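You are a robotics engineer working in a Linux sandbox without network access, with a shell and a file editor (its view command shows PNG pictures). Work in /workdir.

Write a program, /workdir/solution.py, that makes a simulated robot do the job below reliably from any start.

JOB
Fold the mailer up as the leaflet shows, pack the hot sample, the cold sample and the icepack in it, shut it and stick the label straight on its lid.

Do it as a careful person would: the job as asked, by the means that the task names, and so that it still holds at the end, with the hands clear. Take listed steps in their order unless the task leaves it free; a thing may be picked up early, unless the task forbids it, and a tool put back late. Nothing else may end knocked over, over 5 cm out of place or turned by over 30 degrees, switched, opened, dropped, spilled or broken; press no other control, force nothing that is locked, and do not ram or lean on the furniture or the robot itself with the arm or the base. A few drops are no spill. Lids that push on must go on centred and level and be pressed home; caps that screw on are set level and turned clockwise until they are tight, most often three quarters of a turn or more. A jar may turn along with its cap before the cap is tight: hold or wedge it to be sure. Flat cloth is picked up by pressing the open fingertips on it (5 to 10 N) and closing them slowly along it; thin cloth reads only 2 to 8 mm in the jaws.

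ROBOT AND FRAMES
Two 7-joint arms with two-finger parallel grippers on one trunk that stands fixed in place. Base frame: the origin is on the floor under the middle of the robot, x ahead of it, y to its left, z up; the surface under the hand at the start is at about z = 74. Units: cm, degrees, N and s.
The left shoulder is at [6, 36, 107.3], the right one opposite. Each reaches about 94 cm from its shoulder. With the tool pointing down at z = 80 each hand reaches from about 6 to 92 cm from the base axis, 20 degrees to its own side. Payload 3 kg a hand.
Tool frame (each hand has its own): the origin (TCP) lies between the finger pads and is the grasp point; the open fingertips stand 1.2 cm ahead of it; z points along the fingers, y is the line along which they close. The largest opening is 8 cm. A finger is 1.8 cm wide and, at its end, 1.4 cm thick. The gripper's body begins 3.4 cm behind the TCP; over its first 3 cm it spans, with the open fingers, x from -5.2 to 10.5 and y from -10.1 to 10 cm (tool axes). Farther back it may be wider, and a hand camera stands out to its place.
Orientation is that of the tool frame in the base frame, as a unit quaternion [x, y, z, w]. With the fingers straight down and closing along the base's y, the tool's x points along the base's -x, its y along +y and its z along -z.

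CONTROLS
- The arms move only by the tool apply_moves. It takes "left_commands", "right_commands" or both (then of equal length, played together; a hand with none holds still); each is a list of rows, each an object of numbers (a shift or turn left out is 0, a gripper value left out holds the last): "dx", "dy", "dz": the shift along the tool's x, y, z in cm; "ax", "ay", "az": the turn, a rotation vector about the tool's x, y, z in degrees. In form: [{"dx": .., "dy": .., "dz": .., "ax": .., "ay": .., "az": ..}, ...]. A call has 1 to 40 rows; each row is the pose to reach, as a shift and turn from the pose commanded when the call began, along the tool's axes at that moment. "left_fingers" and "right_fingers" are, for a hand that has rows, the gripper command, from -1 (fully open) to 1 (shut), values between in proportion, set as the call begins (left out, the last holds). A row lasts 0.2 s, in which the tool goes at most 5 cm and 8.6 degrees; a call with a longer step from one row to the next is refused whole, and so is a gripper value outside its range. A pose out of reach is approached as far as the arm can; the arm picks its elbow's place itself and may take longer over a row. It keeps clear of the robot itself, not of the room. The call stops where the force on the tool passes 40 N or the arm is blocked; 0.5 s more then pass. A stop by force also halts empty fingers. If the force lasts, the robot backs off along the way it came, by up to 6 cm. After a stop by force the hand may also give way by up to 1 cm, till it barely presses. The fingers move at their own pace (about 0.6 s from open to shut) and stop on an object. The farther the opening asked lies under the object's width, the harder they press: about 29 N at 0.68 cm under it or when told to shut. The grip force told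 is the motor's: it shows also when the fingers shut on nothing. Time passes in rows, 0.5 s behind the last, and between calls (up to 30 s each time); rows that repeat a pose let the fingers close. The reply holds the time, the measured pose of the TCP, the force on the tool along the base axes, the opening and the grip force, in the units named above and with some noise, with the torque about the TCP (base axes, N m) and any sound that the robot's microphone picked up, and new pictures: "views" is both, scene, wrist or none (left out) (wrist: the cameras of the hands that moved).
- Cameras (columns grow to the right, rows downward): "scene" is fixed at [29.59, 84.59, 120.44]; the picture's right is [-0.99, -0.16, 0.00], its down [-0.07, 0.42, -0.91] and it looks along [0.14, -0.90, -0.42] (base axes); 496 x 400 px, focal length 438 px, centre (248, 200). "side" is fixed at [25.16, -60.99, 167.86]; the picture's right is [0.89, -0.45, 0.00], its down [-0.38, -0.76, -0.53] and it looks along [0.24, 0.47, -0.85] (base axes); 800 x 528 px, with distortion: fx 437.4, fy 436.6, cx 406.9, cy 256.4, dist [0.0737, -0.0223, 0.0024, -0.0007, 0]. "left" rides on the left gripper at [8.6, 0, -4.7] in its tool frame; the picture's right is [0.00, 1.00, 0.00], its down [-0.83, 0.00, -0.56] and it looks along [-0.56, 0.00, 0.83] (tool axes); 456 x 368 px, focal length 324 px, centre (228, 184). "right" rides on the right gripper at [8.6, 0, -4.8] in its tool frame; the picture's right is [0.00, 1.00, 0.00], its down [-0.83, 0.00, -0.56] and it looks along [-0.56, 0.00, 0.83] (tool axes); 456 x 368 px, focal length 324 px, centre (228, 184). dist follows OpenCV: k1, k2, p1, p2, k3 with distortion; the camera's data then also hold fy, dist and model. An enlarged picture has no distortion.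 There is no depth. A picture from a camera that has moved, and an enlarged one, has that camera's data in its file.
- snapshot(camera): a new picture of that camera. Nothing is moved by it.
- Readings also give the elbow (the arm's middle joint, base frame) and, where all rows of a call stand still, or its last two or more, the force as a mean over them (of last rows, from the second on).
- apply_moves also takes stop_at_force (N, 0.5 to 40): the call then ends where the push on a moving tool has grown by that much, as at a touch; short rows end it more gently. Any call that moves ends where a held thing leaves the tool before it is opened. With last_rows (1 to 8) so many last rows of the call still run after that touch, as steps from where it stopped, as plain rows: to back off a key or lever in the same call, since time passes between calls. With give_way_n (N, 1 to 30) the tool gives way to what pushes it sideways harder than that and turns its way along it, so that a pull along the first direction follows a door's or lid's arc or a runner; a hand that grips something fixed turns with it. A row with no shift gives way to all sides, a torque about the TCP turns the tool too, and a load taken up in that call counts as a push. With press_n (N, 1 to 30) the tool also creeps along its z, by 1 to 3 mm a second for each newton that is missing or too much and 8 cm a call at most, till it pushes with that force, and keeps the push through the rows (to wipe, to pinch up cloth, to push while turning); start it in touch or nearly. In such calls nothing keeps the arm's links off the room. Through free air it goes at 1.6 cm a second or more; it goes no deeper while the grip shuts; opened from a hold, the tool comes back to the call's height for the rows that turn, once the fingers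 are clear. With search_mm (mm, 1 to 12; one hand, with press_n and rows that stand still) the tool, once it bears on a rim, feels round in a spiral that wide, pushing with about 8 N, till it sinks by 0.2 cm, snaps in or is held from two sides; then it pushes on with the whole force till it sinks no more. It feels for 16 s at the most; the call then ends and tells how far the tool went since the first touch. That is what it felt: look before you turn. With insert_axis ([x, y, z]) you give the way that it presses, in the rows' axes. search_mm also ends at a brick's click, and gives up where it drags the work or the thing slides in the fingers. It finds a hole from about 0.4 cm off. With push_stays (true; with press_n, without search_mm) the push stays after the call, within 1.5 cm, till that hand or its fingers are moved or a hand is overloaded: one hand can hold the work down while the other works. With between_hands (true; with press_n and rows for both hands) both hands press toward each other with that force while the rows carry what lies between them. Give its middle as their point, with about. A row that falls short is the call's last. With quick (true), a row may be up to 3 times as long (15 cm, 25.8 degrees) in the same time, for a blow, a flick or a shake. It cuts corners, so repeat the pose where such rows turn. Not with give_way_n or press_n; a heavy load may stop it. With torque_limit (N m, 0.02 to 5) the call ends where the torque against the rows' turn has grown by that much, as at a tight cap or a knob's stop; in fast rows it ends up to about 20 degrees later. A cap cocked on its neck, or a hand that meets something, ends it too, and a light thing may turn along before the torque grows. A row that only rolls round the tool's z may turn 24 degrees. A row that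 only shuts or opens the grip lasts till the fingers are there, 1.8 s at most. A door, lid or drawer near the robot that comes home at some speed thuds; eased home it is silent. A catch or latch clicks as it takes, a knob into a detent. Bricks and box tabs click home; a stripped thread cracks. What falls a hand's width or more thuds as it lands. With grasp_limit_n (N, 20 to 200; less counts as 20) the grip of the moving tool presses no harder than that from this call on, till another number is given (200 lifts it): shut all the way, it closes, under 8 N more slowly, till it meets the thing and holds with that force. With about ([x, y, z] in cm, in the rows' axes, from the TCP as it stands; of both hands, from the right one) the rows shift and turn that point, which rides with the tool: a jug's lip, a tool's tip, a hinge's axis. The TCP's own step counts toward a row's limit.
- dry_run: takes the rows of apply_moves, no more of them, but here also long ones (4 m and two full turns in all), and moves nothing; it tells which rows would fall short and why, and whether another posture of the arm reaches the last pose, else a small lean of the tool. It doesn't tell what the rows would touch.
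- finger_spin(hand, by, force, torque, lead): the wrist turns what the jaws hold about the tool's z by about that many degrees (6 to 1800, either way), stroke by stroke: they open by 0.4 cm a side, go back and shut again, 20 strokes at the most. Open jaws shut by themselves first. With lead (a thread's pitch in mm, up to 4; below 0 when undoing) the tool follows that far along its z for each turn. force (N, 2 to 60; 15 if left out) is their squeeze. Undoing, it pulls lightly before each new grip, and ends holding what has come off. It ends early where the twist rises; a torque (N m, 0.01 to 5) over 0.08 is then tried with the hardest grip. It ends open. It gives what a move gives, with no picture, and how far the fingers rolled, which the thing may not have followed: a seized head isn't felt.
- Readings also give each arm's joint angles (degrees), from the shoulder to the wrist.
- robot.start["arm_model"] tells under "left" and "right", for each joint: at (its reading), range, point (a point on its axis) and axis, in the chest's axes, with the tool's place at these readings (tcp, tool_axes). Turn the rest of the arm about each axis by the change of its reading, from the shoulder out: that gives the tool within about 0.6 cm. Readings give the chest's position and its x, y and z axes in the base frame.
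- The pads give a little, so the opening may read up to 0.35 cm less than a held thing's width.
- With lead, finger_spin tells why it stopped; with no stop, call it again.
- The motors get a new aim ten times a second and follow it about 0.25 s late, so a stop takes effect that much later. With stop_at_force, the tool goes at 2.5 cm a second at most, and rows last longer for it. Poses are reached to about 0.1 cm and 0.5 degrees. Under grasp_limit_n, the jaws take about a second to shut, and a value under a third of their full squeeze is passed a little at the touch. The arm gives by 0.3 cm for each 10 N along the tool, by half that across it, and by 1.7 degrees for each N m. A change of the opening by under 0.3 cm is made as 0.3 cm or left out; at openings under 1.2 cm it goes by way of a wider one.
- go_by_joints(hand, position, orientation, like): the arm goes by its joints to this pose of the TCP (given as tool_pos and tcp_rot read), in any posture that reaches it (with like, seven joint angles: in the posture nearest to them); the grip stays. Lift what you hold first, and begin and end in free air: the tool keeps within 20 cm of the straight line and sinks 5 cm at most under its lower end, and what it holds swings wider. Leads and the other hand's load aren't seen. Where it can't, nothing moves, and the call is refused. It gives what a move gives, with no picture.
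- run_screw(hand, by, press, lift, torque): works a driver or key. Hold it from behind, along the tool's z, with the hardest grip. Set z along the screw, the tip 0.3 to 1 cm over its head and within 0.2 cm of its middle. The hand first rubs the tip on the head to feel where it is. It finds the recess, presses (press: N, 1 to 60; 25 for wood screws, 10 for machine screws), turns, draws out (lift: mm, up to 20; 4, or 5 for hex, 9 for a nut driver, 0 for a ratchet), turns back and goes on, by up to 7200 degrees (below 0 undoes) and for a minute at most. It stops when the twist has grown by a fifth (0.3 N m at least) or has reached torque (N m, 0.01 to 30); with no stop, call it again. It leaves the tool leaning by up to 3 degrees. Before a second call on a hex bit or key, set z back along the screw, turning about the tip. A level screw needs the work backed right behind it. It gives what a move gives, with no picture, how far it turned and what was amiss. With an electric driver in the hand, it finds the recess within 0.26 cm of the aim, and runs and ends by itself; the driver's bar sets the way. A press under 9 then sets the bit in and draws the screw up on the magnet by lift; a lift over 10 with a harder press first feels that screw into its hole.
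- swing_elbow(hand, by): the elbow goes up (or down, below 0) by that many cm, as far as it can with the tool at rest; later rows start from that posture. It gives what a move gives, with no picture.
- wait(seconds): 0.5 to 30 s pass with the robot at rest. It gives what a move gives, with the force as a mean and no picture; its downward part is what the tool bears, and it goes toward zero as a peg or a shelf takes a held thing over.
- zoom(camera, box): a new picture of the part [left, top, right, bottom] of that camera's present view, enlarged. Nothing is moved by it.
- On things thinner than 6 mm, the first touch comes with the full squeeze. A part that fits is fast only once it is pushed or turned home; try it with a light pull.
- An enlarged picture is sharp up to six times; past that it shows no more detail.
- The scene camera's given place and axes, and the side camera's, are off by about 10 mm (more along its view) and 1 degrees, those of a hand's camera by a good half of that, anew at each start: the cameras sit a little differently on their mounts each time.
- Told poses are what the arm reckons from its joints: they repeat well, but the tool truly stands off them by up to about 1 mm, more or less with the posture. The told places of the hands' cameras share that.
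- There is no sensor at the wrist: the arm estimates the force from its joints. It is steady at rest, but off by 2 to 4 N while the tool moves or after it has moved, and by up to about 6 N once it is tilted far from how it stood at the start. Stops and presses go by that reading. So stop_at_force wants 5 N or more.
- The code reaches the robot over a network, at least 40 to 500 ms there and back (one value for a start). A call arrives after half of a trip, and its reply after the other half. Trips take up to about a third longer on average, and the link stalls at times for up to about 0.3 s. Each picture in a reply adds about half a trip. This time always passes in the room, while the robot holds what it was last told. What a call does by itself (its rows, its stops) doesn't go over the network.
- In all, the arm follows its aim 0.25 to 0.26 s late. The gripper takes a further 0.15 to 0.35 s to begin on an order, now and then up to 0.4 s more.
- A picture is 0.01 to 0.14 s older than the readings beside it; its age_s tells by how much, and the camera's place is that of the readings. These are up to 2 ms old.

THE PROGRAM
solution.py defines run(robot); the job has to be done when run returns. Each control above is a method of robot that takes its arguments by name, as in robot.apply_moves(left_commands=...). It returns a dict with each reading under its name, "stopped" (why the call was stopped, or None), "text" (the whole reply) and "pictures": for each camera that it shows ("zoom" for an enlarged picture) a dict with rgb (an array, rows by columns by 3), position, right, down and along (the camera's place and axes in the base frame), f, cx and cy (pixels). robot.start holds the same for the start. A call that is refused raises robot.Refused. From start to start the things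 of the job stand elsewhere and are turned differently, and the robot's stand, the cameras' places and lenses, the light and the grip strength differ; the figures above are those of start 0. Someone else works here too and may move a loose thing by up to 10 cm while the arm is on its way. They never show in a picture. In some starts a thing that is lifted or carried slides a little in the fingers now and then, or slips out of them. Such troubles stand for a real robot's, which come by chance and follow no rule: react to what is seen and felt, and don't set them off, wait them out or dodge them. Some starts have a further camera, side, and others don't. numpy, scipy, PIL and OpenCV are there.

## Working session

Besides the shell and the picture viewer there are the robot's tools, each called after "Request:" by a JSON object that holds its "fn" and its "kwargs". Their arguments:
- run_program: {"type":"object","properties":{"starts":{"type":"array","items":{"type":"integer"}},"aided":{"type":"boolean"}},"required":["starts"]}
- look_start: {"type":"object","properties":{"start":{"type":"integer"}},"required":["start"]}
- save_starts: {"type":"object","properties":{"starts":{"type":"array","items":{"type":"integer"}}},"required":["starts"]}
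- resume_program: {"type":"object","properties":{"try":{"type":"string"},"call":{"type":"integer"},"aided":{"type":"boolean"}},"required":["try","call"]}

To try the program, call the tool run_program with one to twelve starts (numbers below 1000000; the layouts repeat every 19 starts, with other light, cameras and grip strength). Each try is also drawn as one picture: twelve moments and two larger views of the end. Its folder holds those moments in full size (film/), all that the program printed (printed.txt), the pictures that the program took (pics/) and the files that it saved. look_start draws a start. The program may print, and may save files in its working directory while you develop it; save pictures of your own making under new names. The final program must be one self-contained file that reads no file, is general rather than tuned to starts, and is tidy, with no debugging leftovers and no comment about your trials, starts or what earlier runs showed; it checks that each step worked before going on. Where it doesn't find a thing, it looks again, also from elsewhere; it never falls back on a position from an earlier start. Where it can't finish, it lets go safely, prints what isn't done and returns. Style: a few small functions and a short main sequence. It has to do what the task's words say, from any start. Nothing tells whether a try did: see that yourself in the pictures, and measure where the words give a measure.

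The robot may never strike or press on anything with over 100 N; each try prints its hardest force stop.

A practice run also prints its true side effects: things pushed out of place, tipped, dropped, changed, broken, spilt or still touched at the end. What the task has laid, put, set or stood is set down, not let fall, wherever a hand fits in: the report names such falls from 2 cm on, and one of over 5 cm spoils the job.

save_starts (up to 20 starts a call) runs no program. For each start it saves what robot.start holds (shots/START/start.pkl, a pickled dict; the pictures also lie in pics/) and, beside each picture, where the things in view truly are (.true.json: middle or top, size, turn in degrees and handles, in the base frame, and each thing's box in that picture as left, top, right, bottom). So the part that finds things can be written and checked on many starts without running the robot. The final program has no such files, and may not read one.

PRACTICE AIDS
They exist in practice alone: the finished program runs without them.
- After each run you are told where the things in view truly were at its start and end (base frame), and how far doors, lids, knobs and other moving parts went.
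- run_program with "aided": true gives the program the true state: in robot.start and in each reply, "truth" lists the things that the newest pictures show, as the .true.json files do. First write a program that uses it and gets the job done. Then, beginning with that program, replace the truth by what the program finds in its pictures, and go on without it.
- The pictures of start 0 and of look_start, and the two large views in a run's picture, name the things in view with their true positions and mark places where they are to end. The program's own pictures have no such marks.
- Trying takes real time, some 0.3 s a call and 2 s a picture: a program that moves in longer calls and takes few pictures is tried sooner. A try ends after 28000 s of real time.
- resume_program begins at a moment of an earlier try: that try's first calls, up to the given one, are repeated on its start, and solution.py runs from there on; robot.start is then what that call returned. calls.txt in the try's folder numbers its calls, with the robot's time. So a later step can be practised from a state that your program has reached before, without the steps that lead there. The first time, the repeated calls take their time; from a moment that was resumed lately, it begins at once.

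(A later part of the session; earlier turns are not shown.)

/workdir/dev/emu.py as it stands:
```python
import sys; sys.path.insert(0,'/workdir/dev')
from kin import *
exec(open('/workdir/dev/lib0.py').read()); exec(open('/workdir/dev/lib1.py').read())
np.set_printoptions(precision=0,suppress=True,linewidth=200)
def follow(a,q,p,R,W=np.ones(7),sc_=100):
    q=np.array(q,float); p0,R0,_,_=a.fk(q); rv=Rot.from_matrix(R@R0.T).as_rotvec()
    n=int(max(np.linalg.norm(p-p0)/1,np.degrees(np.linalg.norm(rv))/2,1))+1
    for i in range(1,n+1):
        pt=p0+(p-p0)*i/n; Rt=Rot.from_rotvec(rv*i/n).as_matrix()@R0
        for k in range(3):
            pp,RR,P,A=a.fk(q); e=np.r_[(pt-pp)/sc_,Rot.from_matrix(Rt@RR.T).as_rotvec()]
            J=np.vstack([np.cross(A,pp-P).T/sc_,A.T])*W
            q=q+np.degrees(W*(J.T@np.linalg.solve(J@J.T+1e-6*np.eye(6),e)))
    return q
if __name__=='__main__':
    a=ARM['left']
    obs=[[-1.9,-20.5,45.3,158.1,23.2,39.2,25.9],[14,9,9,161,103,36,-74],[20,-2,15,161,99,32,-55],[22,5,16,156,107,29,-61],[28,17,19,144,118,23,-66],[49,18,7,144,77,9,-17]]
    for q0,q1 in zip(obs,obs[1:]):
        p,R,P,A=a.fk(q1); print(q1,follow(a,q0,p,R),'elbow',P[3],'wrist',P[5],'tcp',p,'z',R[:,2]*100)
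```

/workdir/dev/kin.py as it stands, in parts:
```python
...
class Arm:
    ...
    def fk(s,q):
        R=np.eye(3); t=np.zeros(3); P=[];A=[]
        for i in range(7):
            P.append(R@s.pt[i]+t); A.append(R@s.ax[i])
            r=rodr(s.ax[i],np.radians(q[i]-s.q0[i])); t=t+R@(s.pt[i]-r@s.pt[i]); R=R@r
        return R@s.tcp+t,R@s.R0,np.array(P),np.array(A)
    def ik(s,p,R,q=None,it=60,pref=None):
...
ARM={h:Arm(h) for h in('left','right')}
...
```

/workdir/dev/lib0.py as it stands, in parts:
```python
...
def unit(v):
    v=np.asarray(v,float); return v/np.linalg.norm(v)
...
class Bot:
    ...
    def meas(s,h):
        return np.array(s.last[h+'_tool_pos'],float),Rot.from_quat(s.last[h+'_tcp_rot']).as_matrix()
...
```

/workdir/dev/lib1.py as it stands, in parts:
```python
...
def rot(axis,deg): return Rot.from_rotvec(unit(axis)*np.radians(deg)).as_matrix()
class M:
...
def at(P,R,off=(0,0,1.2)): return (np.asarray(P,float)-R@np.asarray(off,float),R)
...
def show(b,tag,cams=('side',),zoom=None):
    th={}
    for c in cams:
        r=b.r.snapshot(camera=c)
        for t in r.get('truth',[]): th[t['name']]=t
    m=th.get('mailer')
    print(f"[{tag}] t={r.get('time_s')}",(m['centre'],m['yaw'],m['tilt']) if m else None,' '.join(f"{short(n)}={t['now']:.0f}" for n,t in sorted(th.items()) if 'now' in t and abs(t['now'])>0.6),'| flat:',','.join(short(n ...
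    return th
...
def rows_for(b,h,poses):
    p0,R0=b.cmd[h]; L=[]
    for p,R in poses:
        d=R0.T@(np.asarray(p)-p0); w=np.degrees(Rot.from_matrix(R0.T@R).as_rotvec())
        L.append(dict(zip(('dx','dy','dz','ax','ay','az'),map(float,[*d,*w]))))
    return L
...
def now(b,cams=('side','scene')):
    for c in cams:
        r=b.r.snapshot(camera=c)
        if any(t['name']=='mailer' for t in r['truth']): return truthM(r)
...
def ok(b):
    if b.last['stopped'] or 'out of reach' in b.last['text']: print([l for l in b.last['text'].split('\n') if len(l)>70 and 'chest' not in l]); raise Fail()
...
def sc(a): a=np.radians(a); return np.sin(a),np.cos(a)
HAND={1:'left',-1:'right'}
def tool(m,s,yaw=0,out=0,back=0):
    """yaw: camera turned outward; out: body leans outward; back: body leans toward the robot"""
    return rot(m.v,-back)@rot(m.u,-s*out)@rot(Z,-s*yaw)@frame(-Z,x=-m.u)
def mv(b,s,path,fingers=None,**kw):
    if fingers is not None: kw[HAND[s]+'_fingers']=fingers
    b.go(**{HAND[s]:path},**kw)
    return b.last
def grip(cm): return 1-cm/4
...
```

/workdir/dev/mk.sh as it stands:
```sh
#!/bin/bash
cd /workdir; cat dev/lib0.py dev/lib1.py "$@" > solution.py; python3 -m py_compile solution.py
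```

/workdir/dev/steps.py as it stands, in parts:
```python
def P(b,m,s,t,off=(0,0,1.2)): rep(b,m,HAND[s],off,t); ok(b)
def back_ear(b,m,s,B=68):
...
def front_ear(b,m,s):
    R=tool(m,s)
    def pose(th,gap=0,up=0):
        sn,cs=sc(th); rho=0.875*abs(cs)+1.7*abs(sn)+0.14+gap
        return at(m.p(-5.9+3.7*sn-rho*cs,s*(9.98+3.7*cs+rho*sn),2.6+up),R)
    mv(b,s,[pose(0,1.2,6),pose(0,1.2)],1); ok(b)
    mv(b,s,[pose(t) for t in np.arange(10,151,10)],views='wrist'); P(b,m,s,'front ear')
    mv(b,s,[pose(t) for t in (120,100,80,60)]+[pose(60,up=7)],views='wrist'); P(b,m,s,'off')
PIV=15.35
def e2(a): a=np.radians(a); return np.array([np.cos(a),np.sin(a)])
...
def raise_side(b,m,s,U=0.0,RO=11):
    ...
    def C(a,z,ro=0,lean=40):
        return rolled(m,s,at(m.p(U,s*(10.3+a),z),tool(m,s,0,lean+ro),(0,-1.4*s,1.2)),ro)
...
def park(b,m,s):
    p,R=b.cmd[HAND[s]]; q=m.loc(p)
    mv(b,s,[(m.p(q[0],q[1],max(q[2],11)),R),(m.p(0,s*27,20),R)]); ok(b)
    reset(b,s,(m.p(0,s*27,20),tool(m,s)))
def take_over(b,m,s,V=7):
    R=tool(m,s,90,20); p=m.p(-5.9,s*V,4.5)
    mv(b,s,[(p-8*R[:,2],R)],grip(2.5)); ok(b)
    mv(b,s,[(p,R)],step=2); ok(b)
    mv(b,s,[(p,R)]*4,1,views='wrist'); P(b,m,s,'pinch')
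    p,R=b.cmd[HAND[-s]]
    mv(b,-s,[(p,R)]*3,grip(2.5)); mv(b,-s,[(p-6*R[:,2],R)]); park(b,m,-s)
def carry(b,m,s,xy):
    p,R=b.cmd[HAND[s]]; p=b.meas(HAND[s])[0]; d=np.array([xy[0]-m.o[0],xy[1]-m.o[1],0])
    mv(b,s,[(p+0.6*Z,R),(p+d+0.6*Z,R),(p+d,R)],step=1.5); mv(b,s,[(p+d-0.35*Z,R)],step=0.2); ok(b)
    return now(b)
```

Request:
{"fn": "resume_program", "kwargs": {"try": "049_start16", "call": 58, "aided": true}}

```text
start 16: the program ran to its end; ended at 134 s after 19 calls; force stops 1, the hardest at 40 N; side effects: sample box right side is still touched; sample box right inner is still touched; picture: runs/052_start16/film.png
truly, at the start (base frame, cm): mailer middle [38.5, -7.3, 74.1], turned -88.0 degrees; hot sample middle [56.5, 29.9, 75.2], turned 12.0 degrees; mailer inside top [38.9, -7.3, 74.3], turned -88.0 degrees; cold sample middle [54.6, 37.1, 75.2], turned 15.0 degrees; icepack middle [52.7, 44.4, 75.2], turned 18.0 degrees; label middle [46.2, -41.2, 81.5], turned -115.0 degrees; sample box leaflet middle [80.9, -15.8, 87.3], turned -105.0 degrees; sample tray middle [54.6, 37.1, 74.4], turned 15.0 degrees; mailer tuck flap middle [65.0, -6.6, 74.1], turned to -0.0 degrees (shut 90.0, open 0.0); mailer right lid wing middle [56.8, -18.4, 74.1], turned to 0.0 degrees (shut 90.0, open 0.0); mailer lid middle [56.4, -6.8, 74.1], turned to -0.0 degrees (shut 90.0, open 0.0); mailer right back ear middle [47.8, -19.7, 74.1], turned to 0.0 degrees (shut 90.0, open 0.0); mailer left inner wall middle [38.0, 13.1, 74.1], turned to 0.0 degrees (shut 90.0, open 0.0); mailer back wall middle [47.6, -7.1, 74.1], turned to -0.0 degrees (shut 90.0, open 0.0); mailer left wall top middle [38.1, 9.7, 74.1], turned to 0.0 degrees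 (shut 90.0, open 0.0); mailer left back ear middle [47.1, 5.5, 74.1], turned to 0.0 degrees (shut 90.0, open 0.0)
truly, at the end (base frame, cm): mailer middle [43.7, 6.7, 74.3], turned -110.0 degrees; hot sample middle [58.5, 30.9, 75.2], turned 28.0 degrees; mailer inside top [44.1, 6.5, 74.5], turned -110.0 degrees; cold sample middle [54.7, 37.1, 75.2], turned 15.0 degrees; icepack middle [52.7, 44.4, 75.2], turned 18.0 degrees; label middle [46.2, -41.2, 81.5], turned -115.0 degrees; mailer right inner wall middle [40.8, -1.5, 81.6], turned to 70.2 degrees (shut 90.0, open 0.0); mailer right outer wall middle [40.0, -3.7, 77.2], turned to 77.6 degrees (shut 90.0, open 0.0); mailer right front ear middle [35.0, -1.3, 78.1], turned to 82.2 degrees (shut 90.0, open 0.0); mailer right back ear middle [44.2, -4.4, 77.8], turned to 85.4 degrees (shut 90.0, open 0.0); mailer front wall middle [36.4, 9.2, 76.9], turned to 54.5 degrees (shut 90.0, open 0.0); mailer back wall middle [50.0, 4.4, 77.4], turned to 74.7 degrees (shut 90.0, open 0.0); mailer right lid wing middle [48.3, -7.4, 85.8], turned to -1.4 degrees (shut 90.0, open 0.0); mailer tuck flap middle [54.1, 2.6, 94.2], turned to 0.1 degrees (shut 90.0, open 0.0); mailer left lid wing middle [56.0, 14.3, 86.2], turned to 0.2 degrees (shut 90.0, open 0.0); mailer lid middle [52.1, 3.4, 86.0], turned to 0.5 degrees (shut 90.0, open 0.0)
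truly, parts that move: mailer tuck flap turns from 90 (shut) to 0 (open) degrees: -0 at the start, -0 to 0.1 on the way, 0.1 at the end; mailer right lid wing turns from 90 (shut) to 0 (open) degrees: 0 at the start, -1.4 to 0.1 on the way, -1.4 at the end; mailer lid turns from 90 (shut) to 0 (open) degrees: -0 at the start, -1.1 to 0.9 on the way, 0.5 at the end; mailer right back ear turns from 90 (shut) to 0 (open) degrees: 0 at the start, 0 to 99.2 on the way, 85.4 at the end; mailer left inner wall turns from 90 (shut) to 0 (open) degrees: 0 at the start, 0 to 3.3 on the way, 3.3 at the end; mailer back wall turns from 90 (shut) to 0 (open) degrees: -0 at the start, -0 to 90.8 on the way, 74.7 at the end; mailer left wall top turns from 90 (shut) to 0 (open) degrees: 0 at the start, 0 to 4.9 on the way, 1.1 at the end; mailer left back ear turns from 90 (shut) to 0 (open) degrees: 0 at the start, 0 to 0.1 on the way, 0.1 at the end
slid tip [-2.95 -8.7   5.4 ] F [ 1.7 -1.   0.9] Fo [-3.3  3.6 13.6] 6.56 (array([-0.3, -0. ,  0.1]), -88.0, 0) B=64.8 F=89.7 Rbe=90.3 Rfe=89.4 Riw=66.4 Row=88.0 Rwt=40.6  
corner tip [-3.8  -8.41  5.41] F [  5.2 -10.6   3.3] Fo [-5.   5.7 13.4] 6.56 (array([-0.6, -0.2,  0.2]), -90.0, 0) B=64.9 F=89.8 Rbe=95.8 Rfe=90.1 Riw=63.1 Row=90.4 Rwt=40.7  
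[let go] t=None ([42.5, 7.5, 74.4], -100.0, 1) B=66 F=61 Rbe=88 Rfe=89 Riw=71 Row=87 Rwt=38 | flat: Lfe,lid,Rwing
B 80 tip [11.09  5.92 20.04] F [2.2 1.5 0.6] Fo [-0.1 -0.9  0.1] 0.0 (array([ 0.1, -0.7,  0.4]), -103.0, 2) B=82.7 F=60.5 Rbe=89.3 Rfe=90.9 Riw=68.0 Row=88.6 Rwt=37.1  
B 90 tip [ 7.49  5.98 20.42] F [2.3 4.3 1.6] Fo [-2.2 -3.4  0.7] 0.0 (array([ 0.3, -0.9,  0.7]), -105.0, 3) B=90.8 F=60.6 Rbe=89.5 Rfe=91.1 Riw=69.3 Row=88.7 Rwt=36.9  
B 96 tip [ 5.38  5.88 20.23] F [ 0.8 -0.3  1.4] Fo [-2.1  0.   1.3] 0.0 (array([ 0.4, -0.9,  0.3]), -105.0, 1) B=78.0 F=60.4 Rbe=88.8 Rfe=89.4 Riw=68.1 Rwing=-1.4 Row=87.3 Rwt=37.5  
B 102 tip [ 3.22  5.93 19.97] F [2.3 1.  0.9] Fo [-2.2  0.4  0.4] 0.0 (array([ 0.4, -0.9,  0.3]), -105.0, 1) B=76.9 F=60.5 Rbe=88.7 Rfe=89.1 Riw=68.0 Rwing=-1.4 Row=87.1 Rwt=37.9  
[B up] t=None ([42.5, 6.2, 74.3], -105.0, 1) B=77 F=60 Rbe=89 Rfe=89 Riw=68 Rwing=-1 Row=87 Rwt=38 | flat: Lwing,tuck
K 4.7 6.5 tip [-3.91 -7.82  4.74] F [-1.7 -0.1  7.6] Fo [1.5 2.2 1.2] 6.48 (array([ 0.4, -0.9,  0.2]), -105.0, 1) B=76.7 F=60.8 Rbe=89.3 Rfe=90.1 Riw=89.5 Rwing=-1.4 Row=89.0 Rwt=28.3  
K 3.8 6.5 tip [-3.82 -7.78  4.17] F [-2.6  0.9 13. ] Fo [1.5 2.  1.2] 6.48 (array([ 0.5, -0.9,  0.2]), -105.0, 0) B=76.7 F=61.1 Rbe=89.4 Rfe=90.1 Riw=97.8 Rwing=-1.4 Row=89.4 Rwt=23.9  
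K 2.8 6.5 tip [-3.75 -7.66  3.74] F [-2.6 -2.  27.2] Fo [1.6 2.1 1.3] 6.52 (array([ 0.5, -0.9,  0.1]), -105.0, 0) B=76.6 F=61.4 Rbe=89.7 Rfe=90.2 Riw=102.7 Rwing=-1.4 Row=89.7  
STOPPED stopped in row 3 (right hand): the force on the tool passed its limit at 40 N (the readings are from after the stop); the commanded pose is now the measured one
K 2.6 5.3 tip [-3.8  -7.75  3.89] F [-2.  -0.4  0.8] Fo [1.4 2.1 1.4] 7.48 (array([ 1.1, -1. ,  0.3]), -109.0, 1) B=75.3 F=58.1 Rbe=86.3 Rfe=83.7 Riw=79.0 Rwing=-1.4 Row=80.0  
['stopped in row 3 (right hand): the force on the tool passed its limit at 40 N (the readings are from after the stop); the commanded pose is now the measured one']
ABORT
```

```bash
cd /workdir; cat > dev/e45.py <<'EOF'
HIDE={'Lbe','Lfe','Low','Lwt','Liw'}
def corner_roll(b,m,s):
    PS=45
    def K(g,z,w,lean): return at(m.p(-5.95-g*0.707,s*(10.44+g*0.707),z),rot(Z,s*PS)@tool(m,s,0,lean),(0,s*w/2,1.2))
    def I(u,a,z,w,lean,psi): return at(m.p(u,s*a,z),rot(Z,s*psi)@tool(m,s,0,lean),(0,-s*w/2,1.2))
    mv(b,s,[I(-1.5,7.4,8.7,0,25,15),I(-1.7,7.2,8.7,0,8,PS)],step=0.6,turn=5,views='wrist'); P(b,m,s,'turned')
    mv(b,s,[I(-1.8,6.9,8.6,3.2,8,PS)],grip(3.2),step=0.4,views='wrist'); P(b,m,s,'open 3')
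    mv(b,s,[I(-1.9,6.5,8.4,6.5,8,PS)],grip(6.5),step=0.4,views='wrist'); P(b,m,s,'open 6')
    mv(b,s,[K(0.7,4.9,6.5,15)],step=0.5,views='wrist'); P(b,m,s,'down')
    mv(b,s,[K(-0.1,4.9,6.5,15)],step=0.3,views='wrist'); P(b,m,s,'corner')
    p,R=b.meas(HAND[-s])
    mv(b,-s,[(p+0.2*Z,R)]); mv(b,-s,[(p,R)]*4,grip(2.5)); show(b,'opened',('side',HAND[s]))
    def T(B,r=22.0):
        sn,cs=sc(B); return (m.p(5.9+r*cs,-s*5,0.14+r*sn),tool(m,-s,90,0,B-90))
    mv(b,-s,[(p+5*Z,R),(m.p(-3,-s*8,29),R)]); ok(b); show(b,'let go',('side',HAND[s]))
    mv(b,-s,[T(66,28)],-1); mv(b,-s,[T(66)],step=2); mv(b,-s,[T(66)]*4,1,views='wrist'); P(b,m,-s,'tuck')
    mv(b,-s,[T(B) for B in (70,75,80,85,88,91)]); show(b,'B up',('side','scene',HAND[s]))
    for z,w,l in ((4.7,6.5,0),(3.8,6.5,0),(2.8,6.5,0),(2.6,5.3,0),(2.6,4.2,0),(2.6,3.2,0),(2.6,2.6,0)):
        mv(b,s,[K(-0.1,z,w,l)]*2,grip(w),step=0.4,turn=4,views='wrist'); P(b,m,s,f'K {z} {w}')
    mv(b,s,[K(-0.1,2.6,2.3,0)]*4,grip(1.5),views='wrist'); P(b,m,s,'shut')
    mv(b,s,[K(-0.1,2.6,2.3,0)]*4,grip(4),views='wrist'); P(b,m,s,'open')
    mv(b,s,[K(-0.1,12,2.3,0)],views='wrist'); show(b,'rolled',('side','scene',HAND[s]))
def main(b):
    m=now(b)
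    p,R=b.cmd['left']; b.cmd['left']=(p-0.3*Z,R)
    raise_side(b,m,-1,U=-1.5); corner_roll(b,m,-1)
EOF
dev/mk.sh dev/steps.py dev/e45.py
```

```text
(no output)
```

Request:
{"fn": "resume_program", "kwargs": {"try": "048_start16", "call": 42, "aided": true}}

```text
start 16: the program ran to its end; ended at 129 s after 32 calls; force stops 1, the hardest at 45 N; side effects: sample box right front ear is still touched; sample box flap is still touched; sample box right inner is still touched; picture: runs/053_start16/film.png
truly, at the start (base frame, cm): mailer middle [38.5, -7.3, 74.1], turned -88.0 degrees; hot sample middle [56.5, 29.9, 75.2], turned 12.0 degrees; mailer inside top [38.9, -7.3, 74.3], turned -88.0 degrees; cold sample middle [54.6, 37.1, 75.2], turned 15.0 degrees; icepack middle [52.7, 44.4, 75.2], turned 18.0 degrees; label middle [46.2, -41.2, 81.5], turned -115.0 degrees; sample box leaflet middle [80.9, -15.8, 87.3], turned -105.0 degrees; sample tray middle [54.6, 37.1, 74.4], turned 15.0 degrees; mailer tuck flap middle [65.0, -6.6, 74.1], turned to -0.0 degrees (shut 90.0, open 0.0); mailer right lid wing middle [56.8, -18.4, 74.1], turned to 0.0 degrees (shut 90.0, open 0.0); mailer lid middle [56.4, -6.8, 74.1], turned to -0.0 degrees (shut 90.0, open 0.0); mailer right back ear middle [47.8, -19.7, 74.1], turned to 0.0 degrees (shut 90.0, open 0.0); mailer left inner wall middle [38.0, 13.1, 74.1], turned to 0.0 degrees (shut 90.0, open 0.0); mailer back wall middle [47.6, -7.1, 74.1], turned to -0.0 degrees (shut 90.0, open 0.0); mailer left wall top middle [38.1, 9.7, 74.1], turned to 0.0 degrees (shut 90.0, open 0.0); mailer left back ear middle [47.1, 5.5, 74.1], turned to 0.0 degrees (shut 90.0, open 0.0)
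truly, at the end (base frame, cm): mailer middle [42.0, 7.6, 74.4], turned -85.0 degrees; hot sample middle [56.5, 29.9, 75.2], turned 12.0 degrees; mailer inside top [42.4, 7.7, 74.6], turned -85.0 degrees; cold sample middle [54.6, 37.1, 75.2], turned 15.0 degrees; icepack middle [52.7, 44.4, 75.2], turned 18.0 degrees; label middle [46.2, -41.2, 81.5], turned -115.0 degrees; mailer right front ear middle [38.3, -2.5, 77.9], turned to 96.0 degrees (shut 90.0, open 0.0); mailer right inner wall middle [42.5, 0.4, 79.7], turned to 91.7 degrees (shut 90.0, open 0.0); mailer right wall top middle [42.7, -2.5, 80.8], turned to 25.7 degrees (shut 90.0, open 0.0); mailer tuck flap middle [47.9, 7.8, 94.3], turned to -8.7 degrees (shut 90.0, open 0.0); mailer right outer wall middle [42.8, -2.7, 77.4], turned to 91.0 degrees (shut 90.0, open 0.0); mailer right back ear middle [47.5, -1.8, 78.1], turned to 94.3 degrees (shut 90.0, open 0.0); mailer front wall middle [35.1, 7.0, 77.2], turned to 70.6 degrees (shut 90.0, open 0.0); mailer lid middle [49.2, 8.0, 85.9], turned to 34.7 degrees (shut 90.0, open 0.0); mailer left lid wing middle [48.3, 19.5, 86.2], turned to 0.2 degrees (shut 90.0, open 0.0); mailer right lid wing middle [50.1, -3.5, 85.8], turned to 0.1 degrees (shut 90.0, open 0.0)
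truly, parts that move: mailer tuck flap turns from 90 (shut) to 0 (open) degrees: -0 at the start, -10.2 to -0 on the way, -8.7 at the end; mailer right lid wing turns from 90 (shut) to 0 (open) degrees: 0 at the start, 0 to 0.1 on the way, 0.1 at the end; mailer lid turns from 90 (shut) to 0 (open) degrees: -0 at the start, -0.1 to 36 on the way, 34.7 at the end; mailer right back ear turns from 90 (shut) to 0 (open) degrees: 0 at the start, 0 to 99 on the way, 94.3 at the end; mailer left inner wall turns from 90 (shut) to 0 (open) degrees: 0 at the start, 0 to 3.2 on the way, 3.2 at the end; mailer back wall turns from 90 (shut) to 0 (open) degrees: -0 at the start, -0 to 65.2 on the way, 65.2 at the end; mailer left wall top turns from 90 (shut) to 0 (open) degrees: 0 at the start, 0 to 4.9 on the way, 1.2 at the end; mailer left back ear turns from 90 (shut) to 0 (open) degrees: 0 at the start, 0 to 0.1 on the way, 0.1 at the end
ow=76.2 Rwt=5.7  
90 tip [-1.54 -9.52  9.06] F [-0.7 -2.6 -1.8] Fo [-2.1  3.3 13.8] 0.0 (array([0. , 0.1, 0.2]), -87.0, 0) F=89.7 Rbe=92.1 Rfe=90.1 Riw=12.5 Row=90.4 Rwt=17.7  
over tip [-1.59 -8.48  8.66] F [-1.9 -2.4  0.3] Fo [-2.9  2.9 14.1] 0.0 (array([0. , 0.1, 0.2]), -87.0, 0) F=89.7 Rbe=94.4 Rfe=90.1 Riw=12.4 Row=90.4 Rwt=33.3  
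[up] t=None ([42.0, 7.1, 74.2], -87.0, 0) F=90 Low=1 Lwt=1 Rbe=94 Rfe=90 Riw=12 Row=90 Rwt=33 | flat: Lfe,Rwing
turned tip [-1.8  -7.25  8.56] F [-2.4  0.2  0.3] Fo [-1.3  2.3 12.4] 0.0 (array([0.1, 0.1, 0.1]), -87.0, 0) B=64.9 F=89.4 Rbe=99.0 Rfe=90.0 Riw=12.0 Row=90.4 Rwt=53.7  
open 3 tip [-3.05 -8.08  8.28] F [1.9 1.3 1.4] Fo [-1.8  3.3 12.2] 3.22 (array([0.1, 0.1, 0.1]), -87.0, 0) F=89.4 Rbe=96.8 Rfe=89.5 Riw=12.7 Row=89.2 Rwt=57.0  
open 6 tip [-4.25 -8.8   7.86] F [0.9 0.2 0.8] Fo [-2.6  1.6 12.6] 6.54 (array([0. , 0. , 0.1]), -87.0, 0) F=89.5 Rbe=97.2 Rfe=89.5 Riw=16.9 Row=89.5 Rwt=56.3  
down tip [-4.31 -8.72  5.8 ] F [-1.7  1.   6.8] Fo [-2.5  2.2 13.3] 6.54 (array([0. , 0. , 0.1]), -87.0, 0) F=89.5 Rbe=94.7 Rfe=89.5 Riw=54.1 Row=89.3 Rwt=45.4  
corner tip [-3.88 -8.21  5.67] F [-4.1  0.4  3.5] Fo [-0.9  1.8 11.7] 6.5 (array([0. , 0. , 0.1]), -87.0, 0) F=89.4 Rbe=97.0 Rfe=90.0 Riw=54.6 Row=90.4 Rwt=44.5  
[opened] t=None ([42.1, 7.0, 74.1], -87.0, 0) F=82 Lwt=1 Rbe=97 Rfe=90 Riw=54 Row=90 Rwt=45 | flat: Lbe,Lfe,Low
[let go] t=None ([42.1, 7.1, 74.1], -87.0, 0) B=65 F=82 Rbe=96 Rfe=90 Riw=55 Row=90 Rwt=45 | flat: Lfe,lid,Rwing
tuck tip [14.41  5.   18.78] F [-0.5  0.8  0.4] Fo [-0.9 -0.6  0.3] 0.28 (array([0.2, 0.3, 0.1]), -87.0, 0) B=64.9 F=78.1 lid=1.5 Rbe=91.7 Rfe=89.1 Riw=57.1 Row=88.2 Rwt=44.4  
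[B up] t=None ([42.2, 7.4, 74.6], -86.0, 3) B=65 F=77 lid=34 Rbe=91 Rfe=89 Riw=69 Row=88 tuck=-10 | flat: Lwing,Rwing
K 4.7 6.5 tip [-3.65 -8.    5.45] F [-8.6 -3.5 26.8] Fo [ 6.3  1.9 -7.7] 6.5 (array([0.2, 0.7, 0.5]), -85.0, 2) F=73.4 lid=36.0 Rbe=98.4 Rfe=100.6 Riw=94.8 Row=93.0 Rwt=24.2 tuck=-10.2  
STOPPED stopped in row 4 (right hand): the force on the tool passed its limit at 45 N (the readings are from after the stop); the commanded pose is now the measured one
K 3.8 6.5 tip [-3.64 -7.96  5.52] F [-4.3 -0.5  5.9] Fo [ 2.8  2.1 -1.5] 6.52 (array([0. , 0.6, 0.4]), -85.0, 1) F=70.6 lid=34.6 Rbe=94.2 Rfe=96.2 Riw=91.4 Row=91.0 Rwt=25.7 tuck=-8.7  
['stopped in row 4 (right hand): the force on the tool passed its limit at 45 N (the readings are from after the stop); the commanded pose is now the measured one']
ABORT
```

```bash
cd /workdir; python3 - <<'EOF'
s=open('dev/steps.py').read()
s=s.replace("PIV=15.35","PIV=10.3").replace("RO=11","RO=12")
s=s.replace('''def take_over(b,m,s,V=7):
    R=tool(m,s,90,20); p=m.p(-5.9,s*V,4.5)''','''def take_over(b,m,s,V=8.6,z=3.35):
    R=tool(m,s,90,0); p=m.p(-5.9,s*V,z)''')
s=s.replace('''    mv(b,s,[(p,R)],step=2); ok(b)
    mv(b,s,[(p,R)]*4,1,views''','''    mv(b,s,[(p+1.5*Z,R)],step=2); mv(b,s,[(p,R)],step=0.3); ok(b)
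    mv(b,s,[(p,R)]*4,1,views''')
open('dev/steps.py','w').write(s)
EOF
cat > dev/e46.py <<'EOF'
HIDE={'Rfe'}
def main(b):
    m=now(b)
    park(b,m,-1); m=carry(b,m,1,(43,-6)); take_over(b,m,-1)
    p,R=b.cmd['right']; mv(b,-1,[(p-0.35*Z,R)],step=0.2); m=now(b)
    back_ear(b,m,1,B=65); front_ear(b,m,1); park(b,m,1); m=now(b)
    raise_side(b,m,1)
    mv(b,1,[at(m.p(0,a,z),tool(m,1,0,40),(0,-1.4,1.2)) for a,z in ((10,10.5),(16,10),(23,10),(24,16))],step=2)
    show(b,'creased',('side','scene','left'))
EOF
dev/mk.sh dev/steps.py dev/e46.py
```

```text
(no output)
```

Request:
{"fn": "resume_program", "kwargs": {"try": "040_start16", "call": 37, "aided": true}}

```text
start 16: the program ran to its end; ended at 115 s after 19 calls; force stops 0; side effects: sample box front is still touched; sample box left back ear is still touched; picture: runs/054_start16/film.png
truly, at the start (base frame, cm): mailer middle [38.5, -7.3, 74.1], turned -88.0 degrees; hot sample middle [56.5, 29.9, 75.2], turned 12.0 degrees; mailer inside top [38.9, -7.3, 74.3], turned -88.0 degrees; cold sample middle [54.6, 37.1, 75.2], turned 15.0 degrees; icepack middle [52.7, 44.4, 75.2], turned 18.0 degrees; label middle [46.2, -41.2, 81.5], turned -115.0 degrees; sample box leaflet middle [80.9, -15.8, 87.3], turned -105.0 degrees; sample tray middle [54.6, 37.1, 74.4], turned 15.0 degrees; mailer tuck flap middle [65.0, -6.6, 74.1], turned to -0.0 degrees (shut 90.0, open 0.0); mailer right lid wing middle [56.8, -18.4, 74.1], turned to 0.0 degrees (shut 90.0, open 0.0); mailer lid middle [56.4, -6.8, 74.1], turned to -0.0 degrees (shut 90.0, open 0.0); mailer right back ear middle [47.8, -19.7, 74.1], turned to 0.0 degrees (shut 90.0, open 0.0); mailer left inner wall middle [38.0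, 13.1, 74.1], turned to 0.0 degrees (shut 90.0, open 0.0); mailer back wall middle [47.6, -7.1, 74.1], turned to -0.0 degrees (shut 90.0, open 0.0); mailer left wall top middle [38.1, 9.7, 74.1], turned to 0.0 degrees (shut 90.0, open 0.0); mailer left back ear middle [47.1, 5.5, 74.1], turned to 0.0 degrees (shut 90.0, open 0.0)
truly, at the end (base frame, cm): mailer middle [43.2, -5.9, 74.2], turned -88.0 degrees; hot sample middle [56.5, 29.9, 75.2], turned 12.0 degrees; mailer inside top [43.6, -5.9, 74.3], turned -88.0 degrees; cold sample middle [54.6, 37.1, 75.2], turned 15.0 degrees; icepack middle [52.7, 44.4, 75.2], turned 18.0 degrees; label middle [46.2, -41.2, 81.5], turned -115.0 degrees; mailer left back ear middle [48.1, 2.5, 77.7], turned to 134.0 degrees (shut 90.0, open 0.0); mailer right front ear middle [40.2, -16.9, 77.2], turned to 71.5 degrees (shut 90.0, open 0.0); mailer back wall middle [50.3, -5.6, 77.1], turned to 68.7 degrees (shut 90.0, open 0.0); mailer right outer wall middle [43.8, -19.4, 74.2], turned to 0.2 degrees (shut 90.0, open 0.0); mailer front wall middle [37.3, -6.2, 77.3], turned to 89.4 degrees (shut 90.0, open 0.0); mailer left outer wall middle [42.6, 7.6, 74.2], turned to 0.2 degrees (shut 90.0, open 0.0); mailer right wall top middle [43.9, -22.9, 74.2], turned to -0.0 degrees (shut 90.0, open 0.0); mailer right back ear middle [48.3, -16.5, 77.9], turned to 73.5 degrees (shut 90.0, open 0.0); mailer left lid wing middle [53.0, 6.0, 85.4], turned to 0.2 degrees (shut 90.0, open 0.0); mailer left front ear middle [36.7, 6.4, 77.2], turned to 0.0 degrees (shut 90.0, open 0.0)
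truly, parts that move: mailer tuck flap turns from 90 (shut) to 0 (open) degrees: -0 at the start, -0 to -0 on the way, -0 at the end; mailer right lid wing turns from 90 (shut) to 0 (open) degrees: 0 at the start, 0 to 0.1 on the way, 0.1 at the end; mailer lid turns from 90 (shut) to 0 (open) degrees: -0 at the start, -0.1 to -0 on the way, -0.1 at the end; mailer right back ear turns from 90 (shut) to 0 (open) degrees: 0 at the start, 0 to 73.6 on the way, 73.5 at the end; mailer left inner wall turns from 90 (shut) to 0 (open) degrees: 0 at the start, 0 to 0 on the way, -0 at the end; mailer back wall turns from 90 (shut) to 0 (open) degrees: -0 at the start, -0 to 68.8 on the way, 68.7 at the end; mailer left wall top turns from 90 (shut) to 0 (open) degrees: 0 at the start, 0 to 0 on the way, -0 at the end; mailer left back ear turns from 90 (shut) to 0 (open) degrees: 0 at the start, 0 to 134.1 on the way, 134 at the end
pinch tip [-5.94 -8.65  2.17] F [0.3 0.5 0. ] Fo [-4.3  4.3 17.1] 0.26 (array([-0. , -0.1,  0.1]), -87.0, 0) F=89.7 Rbe=73.6  
back ear tip [3.86 6.5  2.58] F [-0.6  1.4  2.9] Fo [-2.   0.4  9.9] 2.98 (array([ 0.2, -0. ,  0.1]), -88.0, 0) B=68.8 F=89.4 Lbe=134.1 Rbe=73.5  
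['left hand out of reach, approached as far as the arm can: row 23 (row 23: the arm would meet the other arm; short by 0.5 cm and 0.0 degrees)']
ABORT
```

```bash
cd /workdir; cat runs/054_start16/calls.txt | tail -20 | tr '\n' ';'; cat > dev/e47.py <<'EOF'
def main(b):
    for h in('left','right'): print(h,b.last[h+'_joint angles'],b.last[h+'_elbow'],b.last[h+'_tool_pos'])
    show(b,'',('side','scene'))
EOF
dev/mk.sh dev/steps.py dev/e47.py
```

```text
37 77.6 s apply_moves;38 77.8 s snapshot;39 79.2 s apply_moves;40 81.2 s go_by_joints;41 83.8 s apply_moves;42 84.9 s apply_moves;43 85.1 s snapshot;44 88.2 s apply_moves;45 89.7 s apply_moves;46 91.4 s apply_moves;47 93.3 s apply_moves;48 95.5 s apply_moves;49 96.5 s apply_moves;50 98.6 s apply_moves;51 101.5 s go_by_joints;52 102.6 s apply_moves;53 102.7 s snapshot;54 106.3 s apply_moves;55 107.8 s apply_moves;56 115.3 s apply_moves;
```

Request:
{"fn": "resume_program", "kwargs": {"try": "054_start16", "call": 56, "aided": true}}

```text
start 16: the program ran to its end; ended at 116 s after 2 calls; force stops 0; side effects: sample box front is still touched; sample box left back ear is still touched; picture: runs/055_start16/film.png
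truly, at the start (base frame, cm): mailer middle [38.5, -7.3, 74.1], turned -88.0 degrees; hot sample middle [56.5, 29.9, 75.2], turned 12.0 degrees; mailer inside top [38.9, -7.3, 74.3], turned -88.0 degrees; cold sample middle [54.6, 37.1, 75.2], turned 15.0 degrees; icepack middle [52.7, 44.4, 75.2], turned 18.0 degrees; label middle [46.2, -41.2, 81.5], turned -115.0 degrees; sample box leaflet middle [80.9, -15.8, 87.3], turned -105.0 degrees; sample tray middle [54.6, 37.1, 74.4], turned 15.0 degrees; mailer tuck flap middle [65.0, -6.6, 74.1], turned to -0.0 degrees (shut 90.0, open 0.0); mailer right lid wing middle [56.8, -18.4, 74.1], turned to 0.0 degrees (shut 90.0, open 0.0); mailer lid middle [56.4, -6.8, 74.1], turned to -0.0 degrees (shut 90.0, open 0.0); mailer right back ear middle [47.8, -19.7, 74.1], turned to 0.0 degrees (shut 90.0, open 0.0); mailer left inner wall middle [38.0, 13.1, 74.1], turned to 0.0 degrees (shut 90.0, open 0.0); mailer back wall middle [47.6, -7.1, 74.1], turned to -0.0 degrees (shut 90.0, open 0.0); mailer left wall top middle [38.1, 9.7, 74.1], turned to 0.0 degrees (shut 90.0, open 0.0); mailer left back ear middle [47.1, 5.5, 74.1], turned to 0.0 degrees (shut 90.0, open 0.0)
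truly, at the end (base frame, cm): mailer middle [43.2, -5.9, 74.2], turned -88.0 degrees; hot sample middle [56.5, 29.9, 75.2], turned 12.0 degrees; mailer inside top [43.6, -5.9, 74.3], turned -88.0 degrees; cold sample middle [54.6, 37.1, 75.2], turned 15.0 degrees; icepack middle [52.7, 44.4, 75.2], turned 18.0 degrees; label middle [46.2, -41.2, 81.5], turned -115.0 degrees; mailer left back ear middle [48.1, 2.5, 77.7], turned to 133.6 degrees (shut 90.0, open 0.0); mailer right front ear middle [40.2, -16.9, 77.2], turned to 71.5 degrees (shut 90.0, open 0.0); mailer back wall middle [50.3, -5.6, 77.1], turned to 68.4 degrees (shut 90.0, open 0.0); mailer right outer wall middle [43.8, -19.4, 74.2], turned to 0.2 degrees (shut 90.0, open 0.0); mailer front wall middle [37.3, -6.2, 77.3], turned to 89.3 degrees (shut 90.0, open 0.0); mailer left outer wall middle [42.6, 7.6, 74.2], turned to 0.2 degrees (shut 90.0, open 0.0); mailer right wall top middle [43.9, -22.9, 74.2], turned to -0.0 degrees (shut 90.0, open 0.0); mailer right back ear middle [48.3, -16.5, 77.9], turned to 73.5 degrees (shut 90.0, open 0.0); mailer left lid wing middle [53.1, 6.0, 85.4], turned to 0.2 degrees (shut 90.0, open 0.0); mailer left front ear middle [36.8, 6.4, 77.2], turned to 0.0 degrees (shut 90.0, open 0.0)
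truly, parts that move: mailer tuck flap turns from 90 (shut) to 0 (open) degrees: -0 at the start, -0 to -0 on the way, -0 at the end; mailer right lid wing turns from 90 (shut) to 0 (open) degrees: 0 at the start, 0 to 0.1 on the way, 0.1 at the end; mailer lid turns from 90 (shut) to 0 (open) degrees: -0 at the start, -0.1 to -0 on the way, -0.1 at the end; mailer right back ear turns from 90 (shut) to 0 (open) degrees: 0 at the start, 0 to 73.6 on the way, 73.5 at the end; mailer left inner wall turns from 90 (shut) to 0 (open) degrees: 0 at the start, 0 to 0 on the way, -0 at the end; mailer back wall turns from 90 (shut) to 0 (open) degrees: -0 at the start, -0 to 68.8 on the way, 68.4 at the end; mailer left wall top turns from 90 (shut) to 0 (open) degrees: 0 at the start, 0 to 0 on the way, -0 at the end; mailer left back ear turns from 90 (shut) to 0 (open) degrees: 0 at the start, 0 to 134.1 on the way, 133.6 at the end
left [79.1, 36.4, -34.4, 125.6, 42.0, 30.0, 15.4] [15.17, 13.1, 128.69] [46.51, 0.78, 77.8]
right [30.6, 16.5, 1.7, 157.3, -7.1, 6.0, -53.5] [20.4, -27.2, 135.3] [37.63, -14.78, 77.36]
[] t=None ([43.2, -5.9, 74.2], -88.0, 0) B=68 F=89 Lbe=134 Rbe=74 Rfe=72 | flat: Lfe,Lwing,Low,Row,Rwt
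```

```bash
cd /workdir; cat > dev/arms.py <<'EOF'
from emu import *
def pts(h,q):
    a=ARM[h]; p,R,P,A=a.fk(q)
    return dict(sh=P[1],el=P[3],wr=P[5],j7=P[6],fl=p-R[:,2]*10.3,tcp=p)
def segd(a,b,c,d):
    t=np.linspace(0,1,15)[:,None]; A=a+(b-a)*t; C=c+(d-c)*t
    return np.linalg.norm(A[:,None]-C[None],axis=2).min()
SEG=[('el','wr'),('wr','j7'),('j7','fl'),('fl','tcp')]
def dist(ql,qr,full=False):
    L=pts('left',ql);R=pts('right',qr)
    D=np.array([[segd(L[a],L[b],R[c],R[d]) for c,d in SEG] for a,b in SEG])
    return D if full else D[:3,:3].min()
def swivel(h,q):
    P=ARM[h].fk(q)[2]; d=unit(P[5]-P[1]); e=P[3]-P[1]; e-=d*(e@d); up=unit(Z-d*d[2]); side=np.cross(up,d)*(1 if h=='left' else -1)
    return np.degrees(np.arctan2(e@side,e@up))
def posture(h,p,R,sw):
    a=ARM[h]; q,_,_=a.ik(p,R,[25,-15,0,150,0,40,25])
    for k in range(400):
        an=swivel(h,q)
        if abs(an-sw)<0.6: break
        pp,RR,P,A=a.fk(q); J=np.vstack([np.cross(A,pp-P).T/100,A.T]); n=np.linalg.svd(J)[2][-1]
        q=follow(a,q+n*np.sign((swivel(h,q+n)-an)*(sw-an)),p,R)
    return q
if __name__=='__main__':
    np.set_printoptions(precision=1)
    ql=[79.1, 36.4, -34.4, 125.6, 42.0, 30.0, 15.4]; qr=[30.6, 16.5, 1.7, 157.3, -7.1, 6.0, -53.5]
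    print(pts('left',ql),pts('right',qr),sep='\n'); print(dist(ql,qr,True)); print(swivel('left',ql),swivel('right',qr))
    m=M((42,2),3); ql=posture('left',m.p(-5.9,7,4.5),tool(m,1,90),0); qr=posture('right',m.p(0,-27,20),tool(m,-1),0)
    qr=follow(ARM['right'],qr,*at(m.p(0,-20,3),tool(m,-1))); qr=follow(ARM['right'],qr,*at(m.p(0,0,3),tool(m,-1)))
    print(ql,qr,swivel('right',qr)); print(dist(ql,qr,True))
EOF
cd dev; python3 arms.py
```

```text
{'sh': array([  6. ,  36. , 107.3]), 'el': array([ 15.2,  13.1, 128.7]), 'wr': array([37.9,  2.6, 98.5]), 'j7': array([46.5,  0.7, 87.8]), 'fl': array([46.5,  0.7, 88.1]), 'tcp': array([46.5,  0.7, 77.8])}
{'sh': array([  6. , -36. , 107.3]), 'el': array([ 20.4, -27.2, 135.3]), 'wr': array([ 30.7, -20.3,  98. ]), 'j7': array([ 37.6, -14.8,  87.3]), 'fl': array([ 37.6, -14.8,  87.6]), 'tcp': array([ 37.6, -14.8,  77.3])}
[[24.  20.6 20.5 20.5]
 [24.  17.6 17.6 17.6]
 [28.1 17.9 17.9 17.9]
 [28.1 17.9 17.9 17.9]]
-19.953004710608756 0.500712869547126
[ 40.7  15.8   1.4 153.8  -2.1  10.4 -42.9] [ 44.1  27.3   2.2 131.3  -2.7  21.5  45.5] 1.0027260480130236
[[20.5 19.6 20.9 20.9]
 [16.8  9.2  9.2  9.2]
 [16.7  9.2  9.2  9.2]
 [16.7  9.2  9.2  9.2]]
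```

```bash
cd /workdir; cat > dev/e47.py <<'EOF'
def main(b):
    m=M((43.2,-5.9),2)
    def probe(tag,W):
        r=b.r.dry_run(left_commands=rows_for(b,'left',W)); print(tag,r['text'][:230])
    vs=np.arange(6.5,-12,-1)
    for u,z,yaw in ((3.9,2.6,0),(3.9,2.6,90),(3.9,2.6,45),(10,2.6,0),(0,2.6,0),(-5,2.6,0),(3.9,12,0)):
        probe((u,z,yaw),[at(m.p(u,v,z),tool(m,1,yaw)) for v in [12]+list(vs)])
EOF
dev/mk.sh dev/steps.py dev/e47.py
```

```text
(no output)
```

Request:
{"fn": "resume_program", "kwargs": {"try": "054_start16", "call": 56, "aided": true}}

```text
start 16: the program ran to its end; ended at 117 s after 7 calls; force stops 0; side effects: sample box front is still touched; sample box left back ear is still touched; picture: runs/056_start16/film.png
truly, at the start (base frame, cm): mailer middle [38.5, -7.3, 74.1], turned -88.0 degrees; hot sample middle [56.5, 29.9, 75.2], turned 12.0 degrees; mailer inside top [38.9, -7.3, 74.3], turned -88.0 degrees; cold sample middle [54.6, 37.1, 75.2], turned 15.0 degrees; icepack middle [52.7, 44.4, 75.2], turned 18.0 degrees; label middle [46.2, -41.2, 81.5], turned -115.0 degrees; sample box leaflet middle [80.9, -15.8, 87.3], turned -105.0 degrees; sample tray middle [54.6, 37.1, 74.4], turned 15.0 degrees; mailer tuck flap middle [65.0, -6.6, 74.1], turned to -0.0 degrees (shut 90.0, open 0.0); mailer right lid wing middle [56.8, -18.4, 74.1], turned to 0.0 degrees (shut 90.0, open 0.0); mailer lid middle [56.4, -6.8, 74.1], turned to -0.0 degrees (shut 90.0, open 0.0); mailer right back ear middle [47.8, -19.7, 74.1], turned to 0.0 degrees (shut 90.0, open 0.0); mailer left inner wall middle [38.0, 13.1, 74.1], turned to 0.0 degrees (shut 90.0, open 0.0); mailer back wall middle [47.6, -7.1, 74.1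], turned to -0.0 degrees (shut 90.0, open 0.0); mailer left wall top middle [38.1, 9.7, 74.1], turned to 0.0 degrees (shut 90.0, open 0.0); mailer left back ear middle [47.1, 5.5, 74.1], turned to 0.0 degrees (shut 90.0, open 0.0)
truly, at the end (base frame, cm): mailer middle [43.2, -5.9, 74.2], turned -88.0 degrees; hot sample middle [56.5, 29.9, 75.2], turned 12.0 degrees; mailer inside top [43.6, -5.9, 74.3], turned -88.0 degrees; cold sample middle [54.6, 37.1, 75.2], turned 15.0 degrees; icepack middle [52.7, 44.4, 75.2], turned 18.0 degrees; label middle [46.2, -41.2, 81.5], turned -115.0 degrees; mailer left back ear middle [48.1, 2.5, 77.7], turned to 133.3 degrees (shut 90.0, open 0.0); mailer right front ear middle [40.2, -16.9, 77.2], turned to 71.5 degrees (shut 90.0, open 0.0); mailer back wall middle [50.3, -5.6, 77.1], turned to 68.1 degrees (shut 90.0, open 0.0); mailer right outer wall middle [43.8, -19.4, 74.2], turned to 0.2 degrees (shut 90.0, open 0.0); mailer front wall middle [37.3, -6.2, 77.3], turned to 89.3 degrees (shut 90.0, open 0.0); mailer left outer wall middle [42.7, 7.5, 74.2], turned to 0.2 degrees (shut 90.0, open 0.0); mailer right wall top middle [43.9, -22.9, 74.2], turned to -0.0 degrees (shut 90.0, open 0.0); mailer right back ear middle [48.4, -16.5, 77.9], turned to 73.5 degrees (shut 90.0, open 0.0); mailer left front ear middle [36.8, 6.4, 77.2], turned to 0.0 degrees (shut 90.0, open 0.0); mailer left lid wing middle [53.1, 6.0, 85.4], turned to 0.2 degrees (shut 90.0, open 0.0)
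truly, parts that move: mailer tuck flap turns from 90 (shut) to 0 (open) degrees: -0 at the start, -0 to -0 on the way, -0 at the end; mailer right lid wing turns from 90 (shut) to 0 (open) degrees: 0 at the start, 0 to 0 on the way, 0 at the end; mailer lid turns from 90 (shut) to 0 (open) degrees: -0 at the start, -0 to -0 on the way, -0 at the end; mailer right back ear turns from 90 (shut) to 0 (open) degrees: 0 at the start, 0 to 73.5 on the way, 73.5 at the end; mailer left inner wall turns from 90 (shut) to 0 (open) degrees: 0 at the start, 0 to 0 on the way, 0 at the end; mailer back wall turns from 90 (shut) to 0 (open) degrees: -0 at the start, -0 to 68.8 on the way, 68.1 at the end; mailer left wall top turns from 90 (shut) to 0 (open) degrees: 0 at the start, 0 to 0 on the way, 0 at the end; mailer left back ear turns from 90 (shut) to 0 (open) degrees: 0 at the start, 0 to 134.1 on the way, 133.3 at the end
(3.9, 2.6, 0) left hand would fall short: row 16, 17, 18, 19, 20 (row 16: the arm would meet the other arm; short by 1.0 cm and 0.0 degrees; no clear posture reaches the last pose from here; it does with the tool turned by [-30.0, -1.0, 0.0] de
(3.9, 2.6, 90) left hand would fall short: row 16, 17, 18, 19, 20 (row 16: the arm would meet the other arm; short by 1.0 cm and 0.0 degrees; no clear posture reaches the last pose from here; it does with the tool turned by [-15.0, 0.0, 0.0] deg
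(3.9, 2.6, 45) left hand would fall short: row 16, 17, 18, 19, 20 (row 16: the arm would meet the other arm; short by 1.0 cm and 0.0 degrees; no clear posture reaches the last pose from here; it does with the tool turned by [-1.0, 30.0, 0.0] deg
(10, 2.6, 0) left hand would fall short: row 17, 18, 19, 20 (row 17: the arm would meet the other arm; short by 1.0 cm and 0.0 degrees; no clear posture reaches the last pose from here; it does with the tool turned by [0.0, 15.0, 0.0] degrees 
(0, 2.6, 0) left hand would fall short: row 11, 12, 13, 14, 15, 16, 17, 18, 19, 20 (row 11: the arm would meet the other arm; short by 0.9 cm and 0.0 degrees; no clear posture reaches the last pose from here; it does with the tool turned by [
(-5, 2.6, 0) left hand would fall short: row 9, 10, 11, 12, 13, 14, 15, 16, 17, 18, 19, 20 (row 9: the arm would meet the other arm; short by 1.0 cm and 0.0 degrees; no clear posture reaches the last pose from here)
(3.9, 12, 0) left hand would fall short: row 12, 13, 14, 15, 16, 17, 18, 19, 20 (row 12: the arm would meet the other arm; short by 1.0 cm and 0.0 degrees; no clear posture reaches the last pose from here)
```

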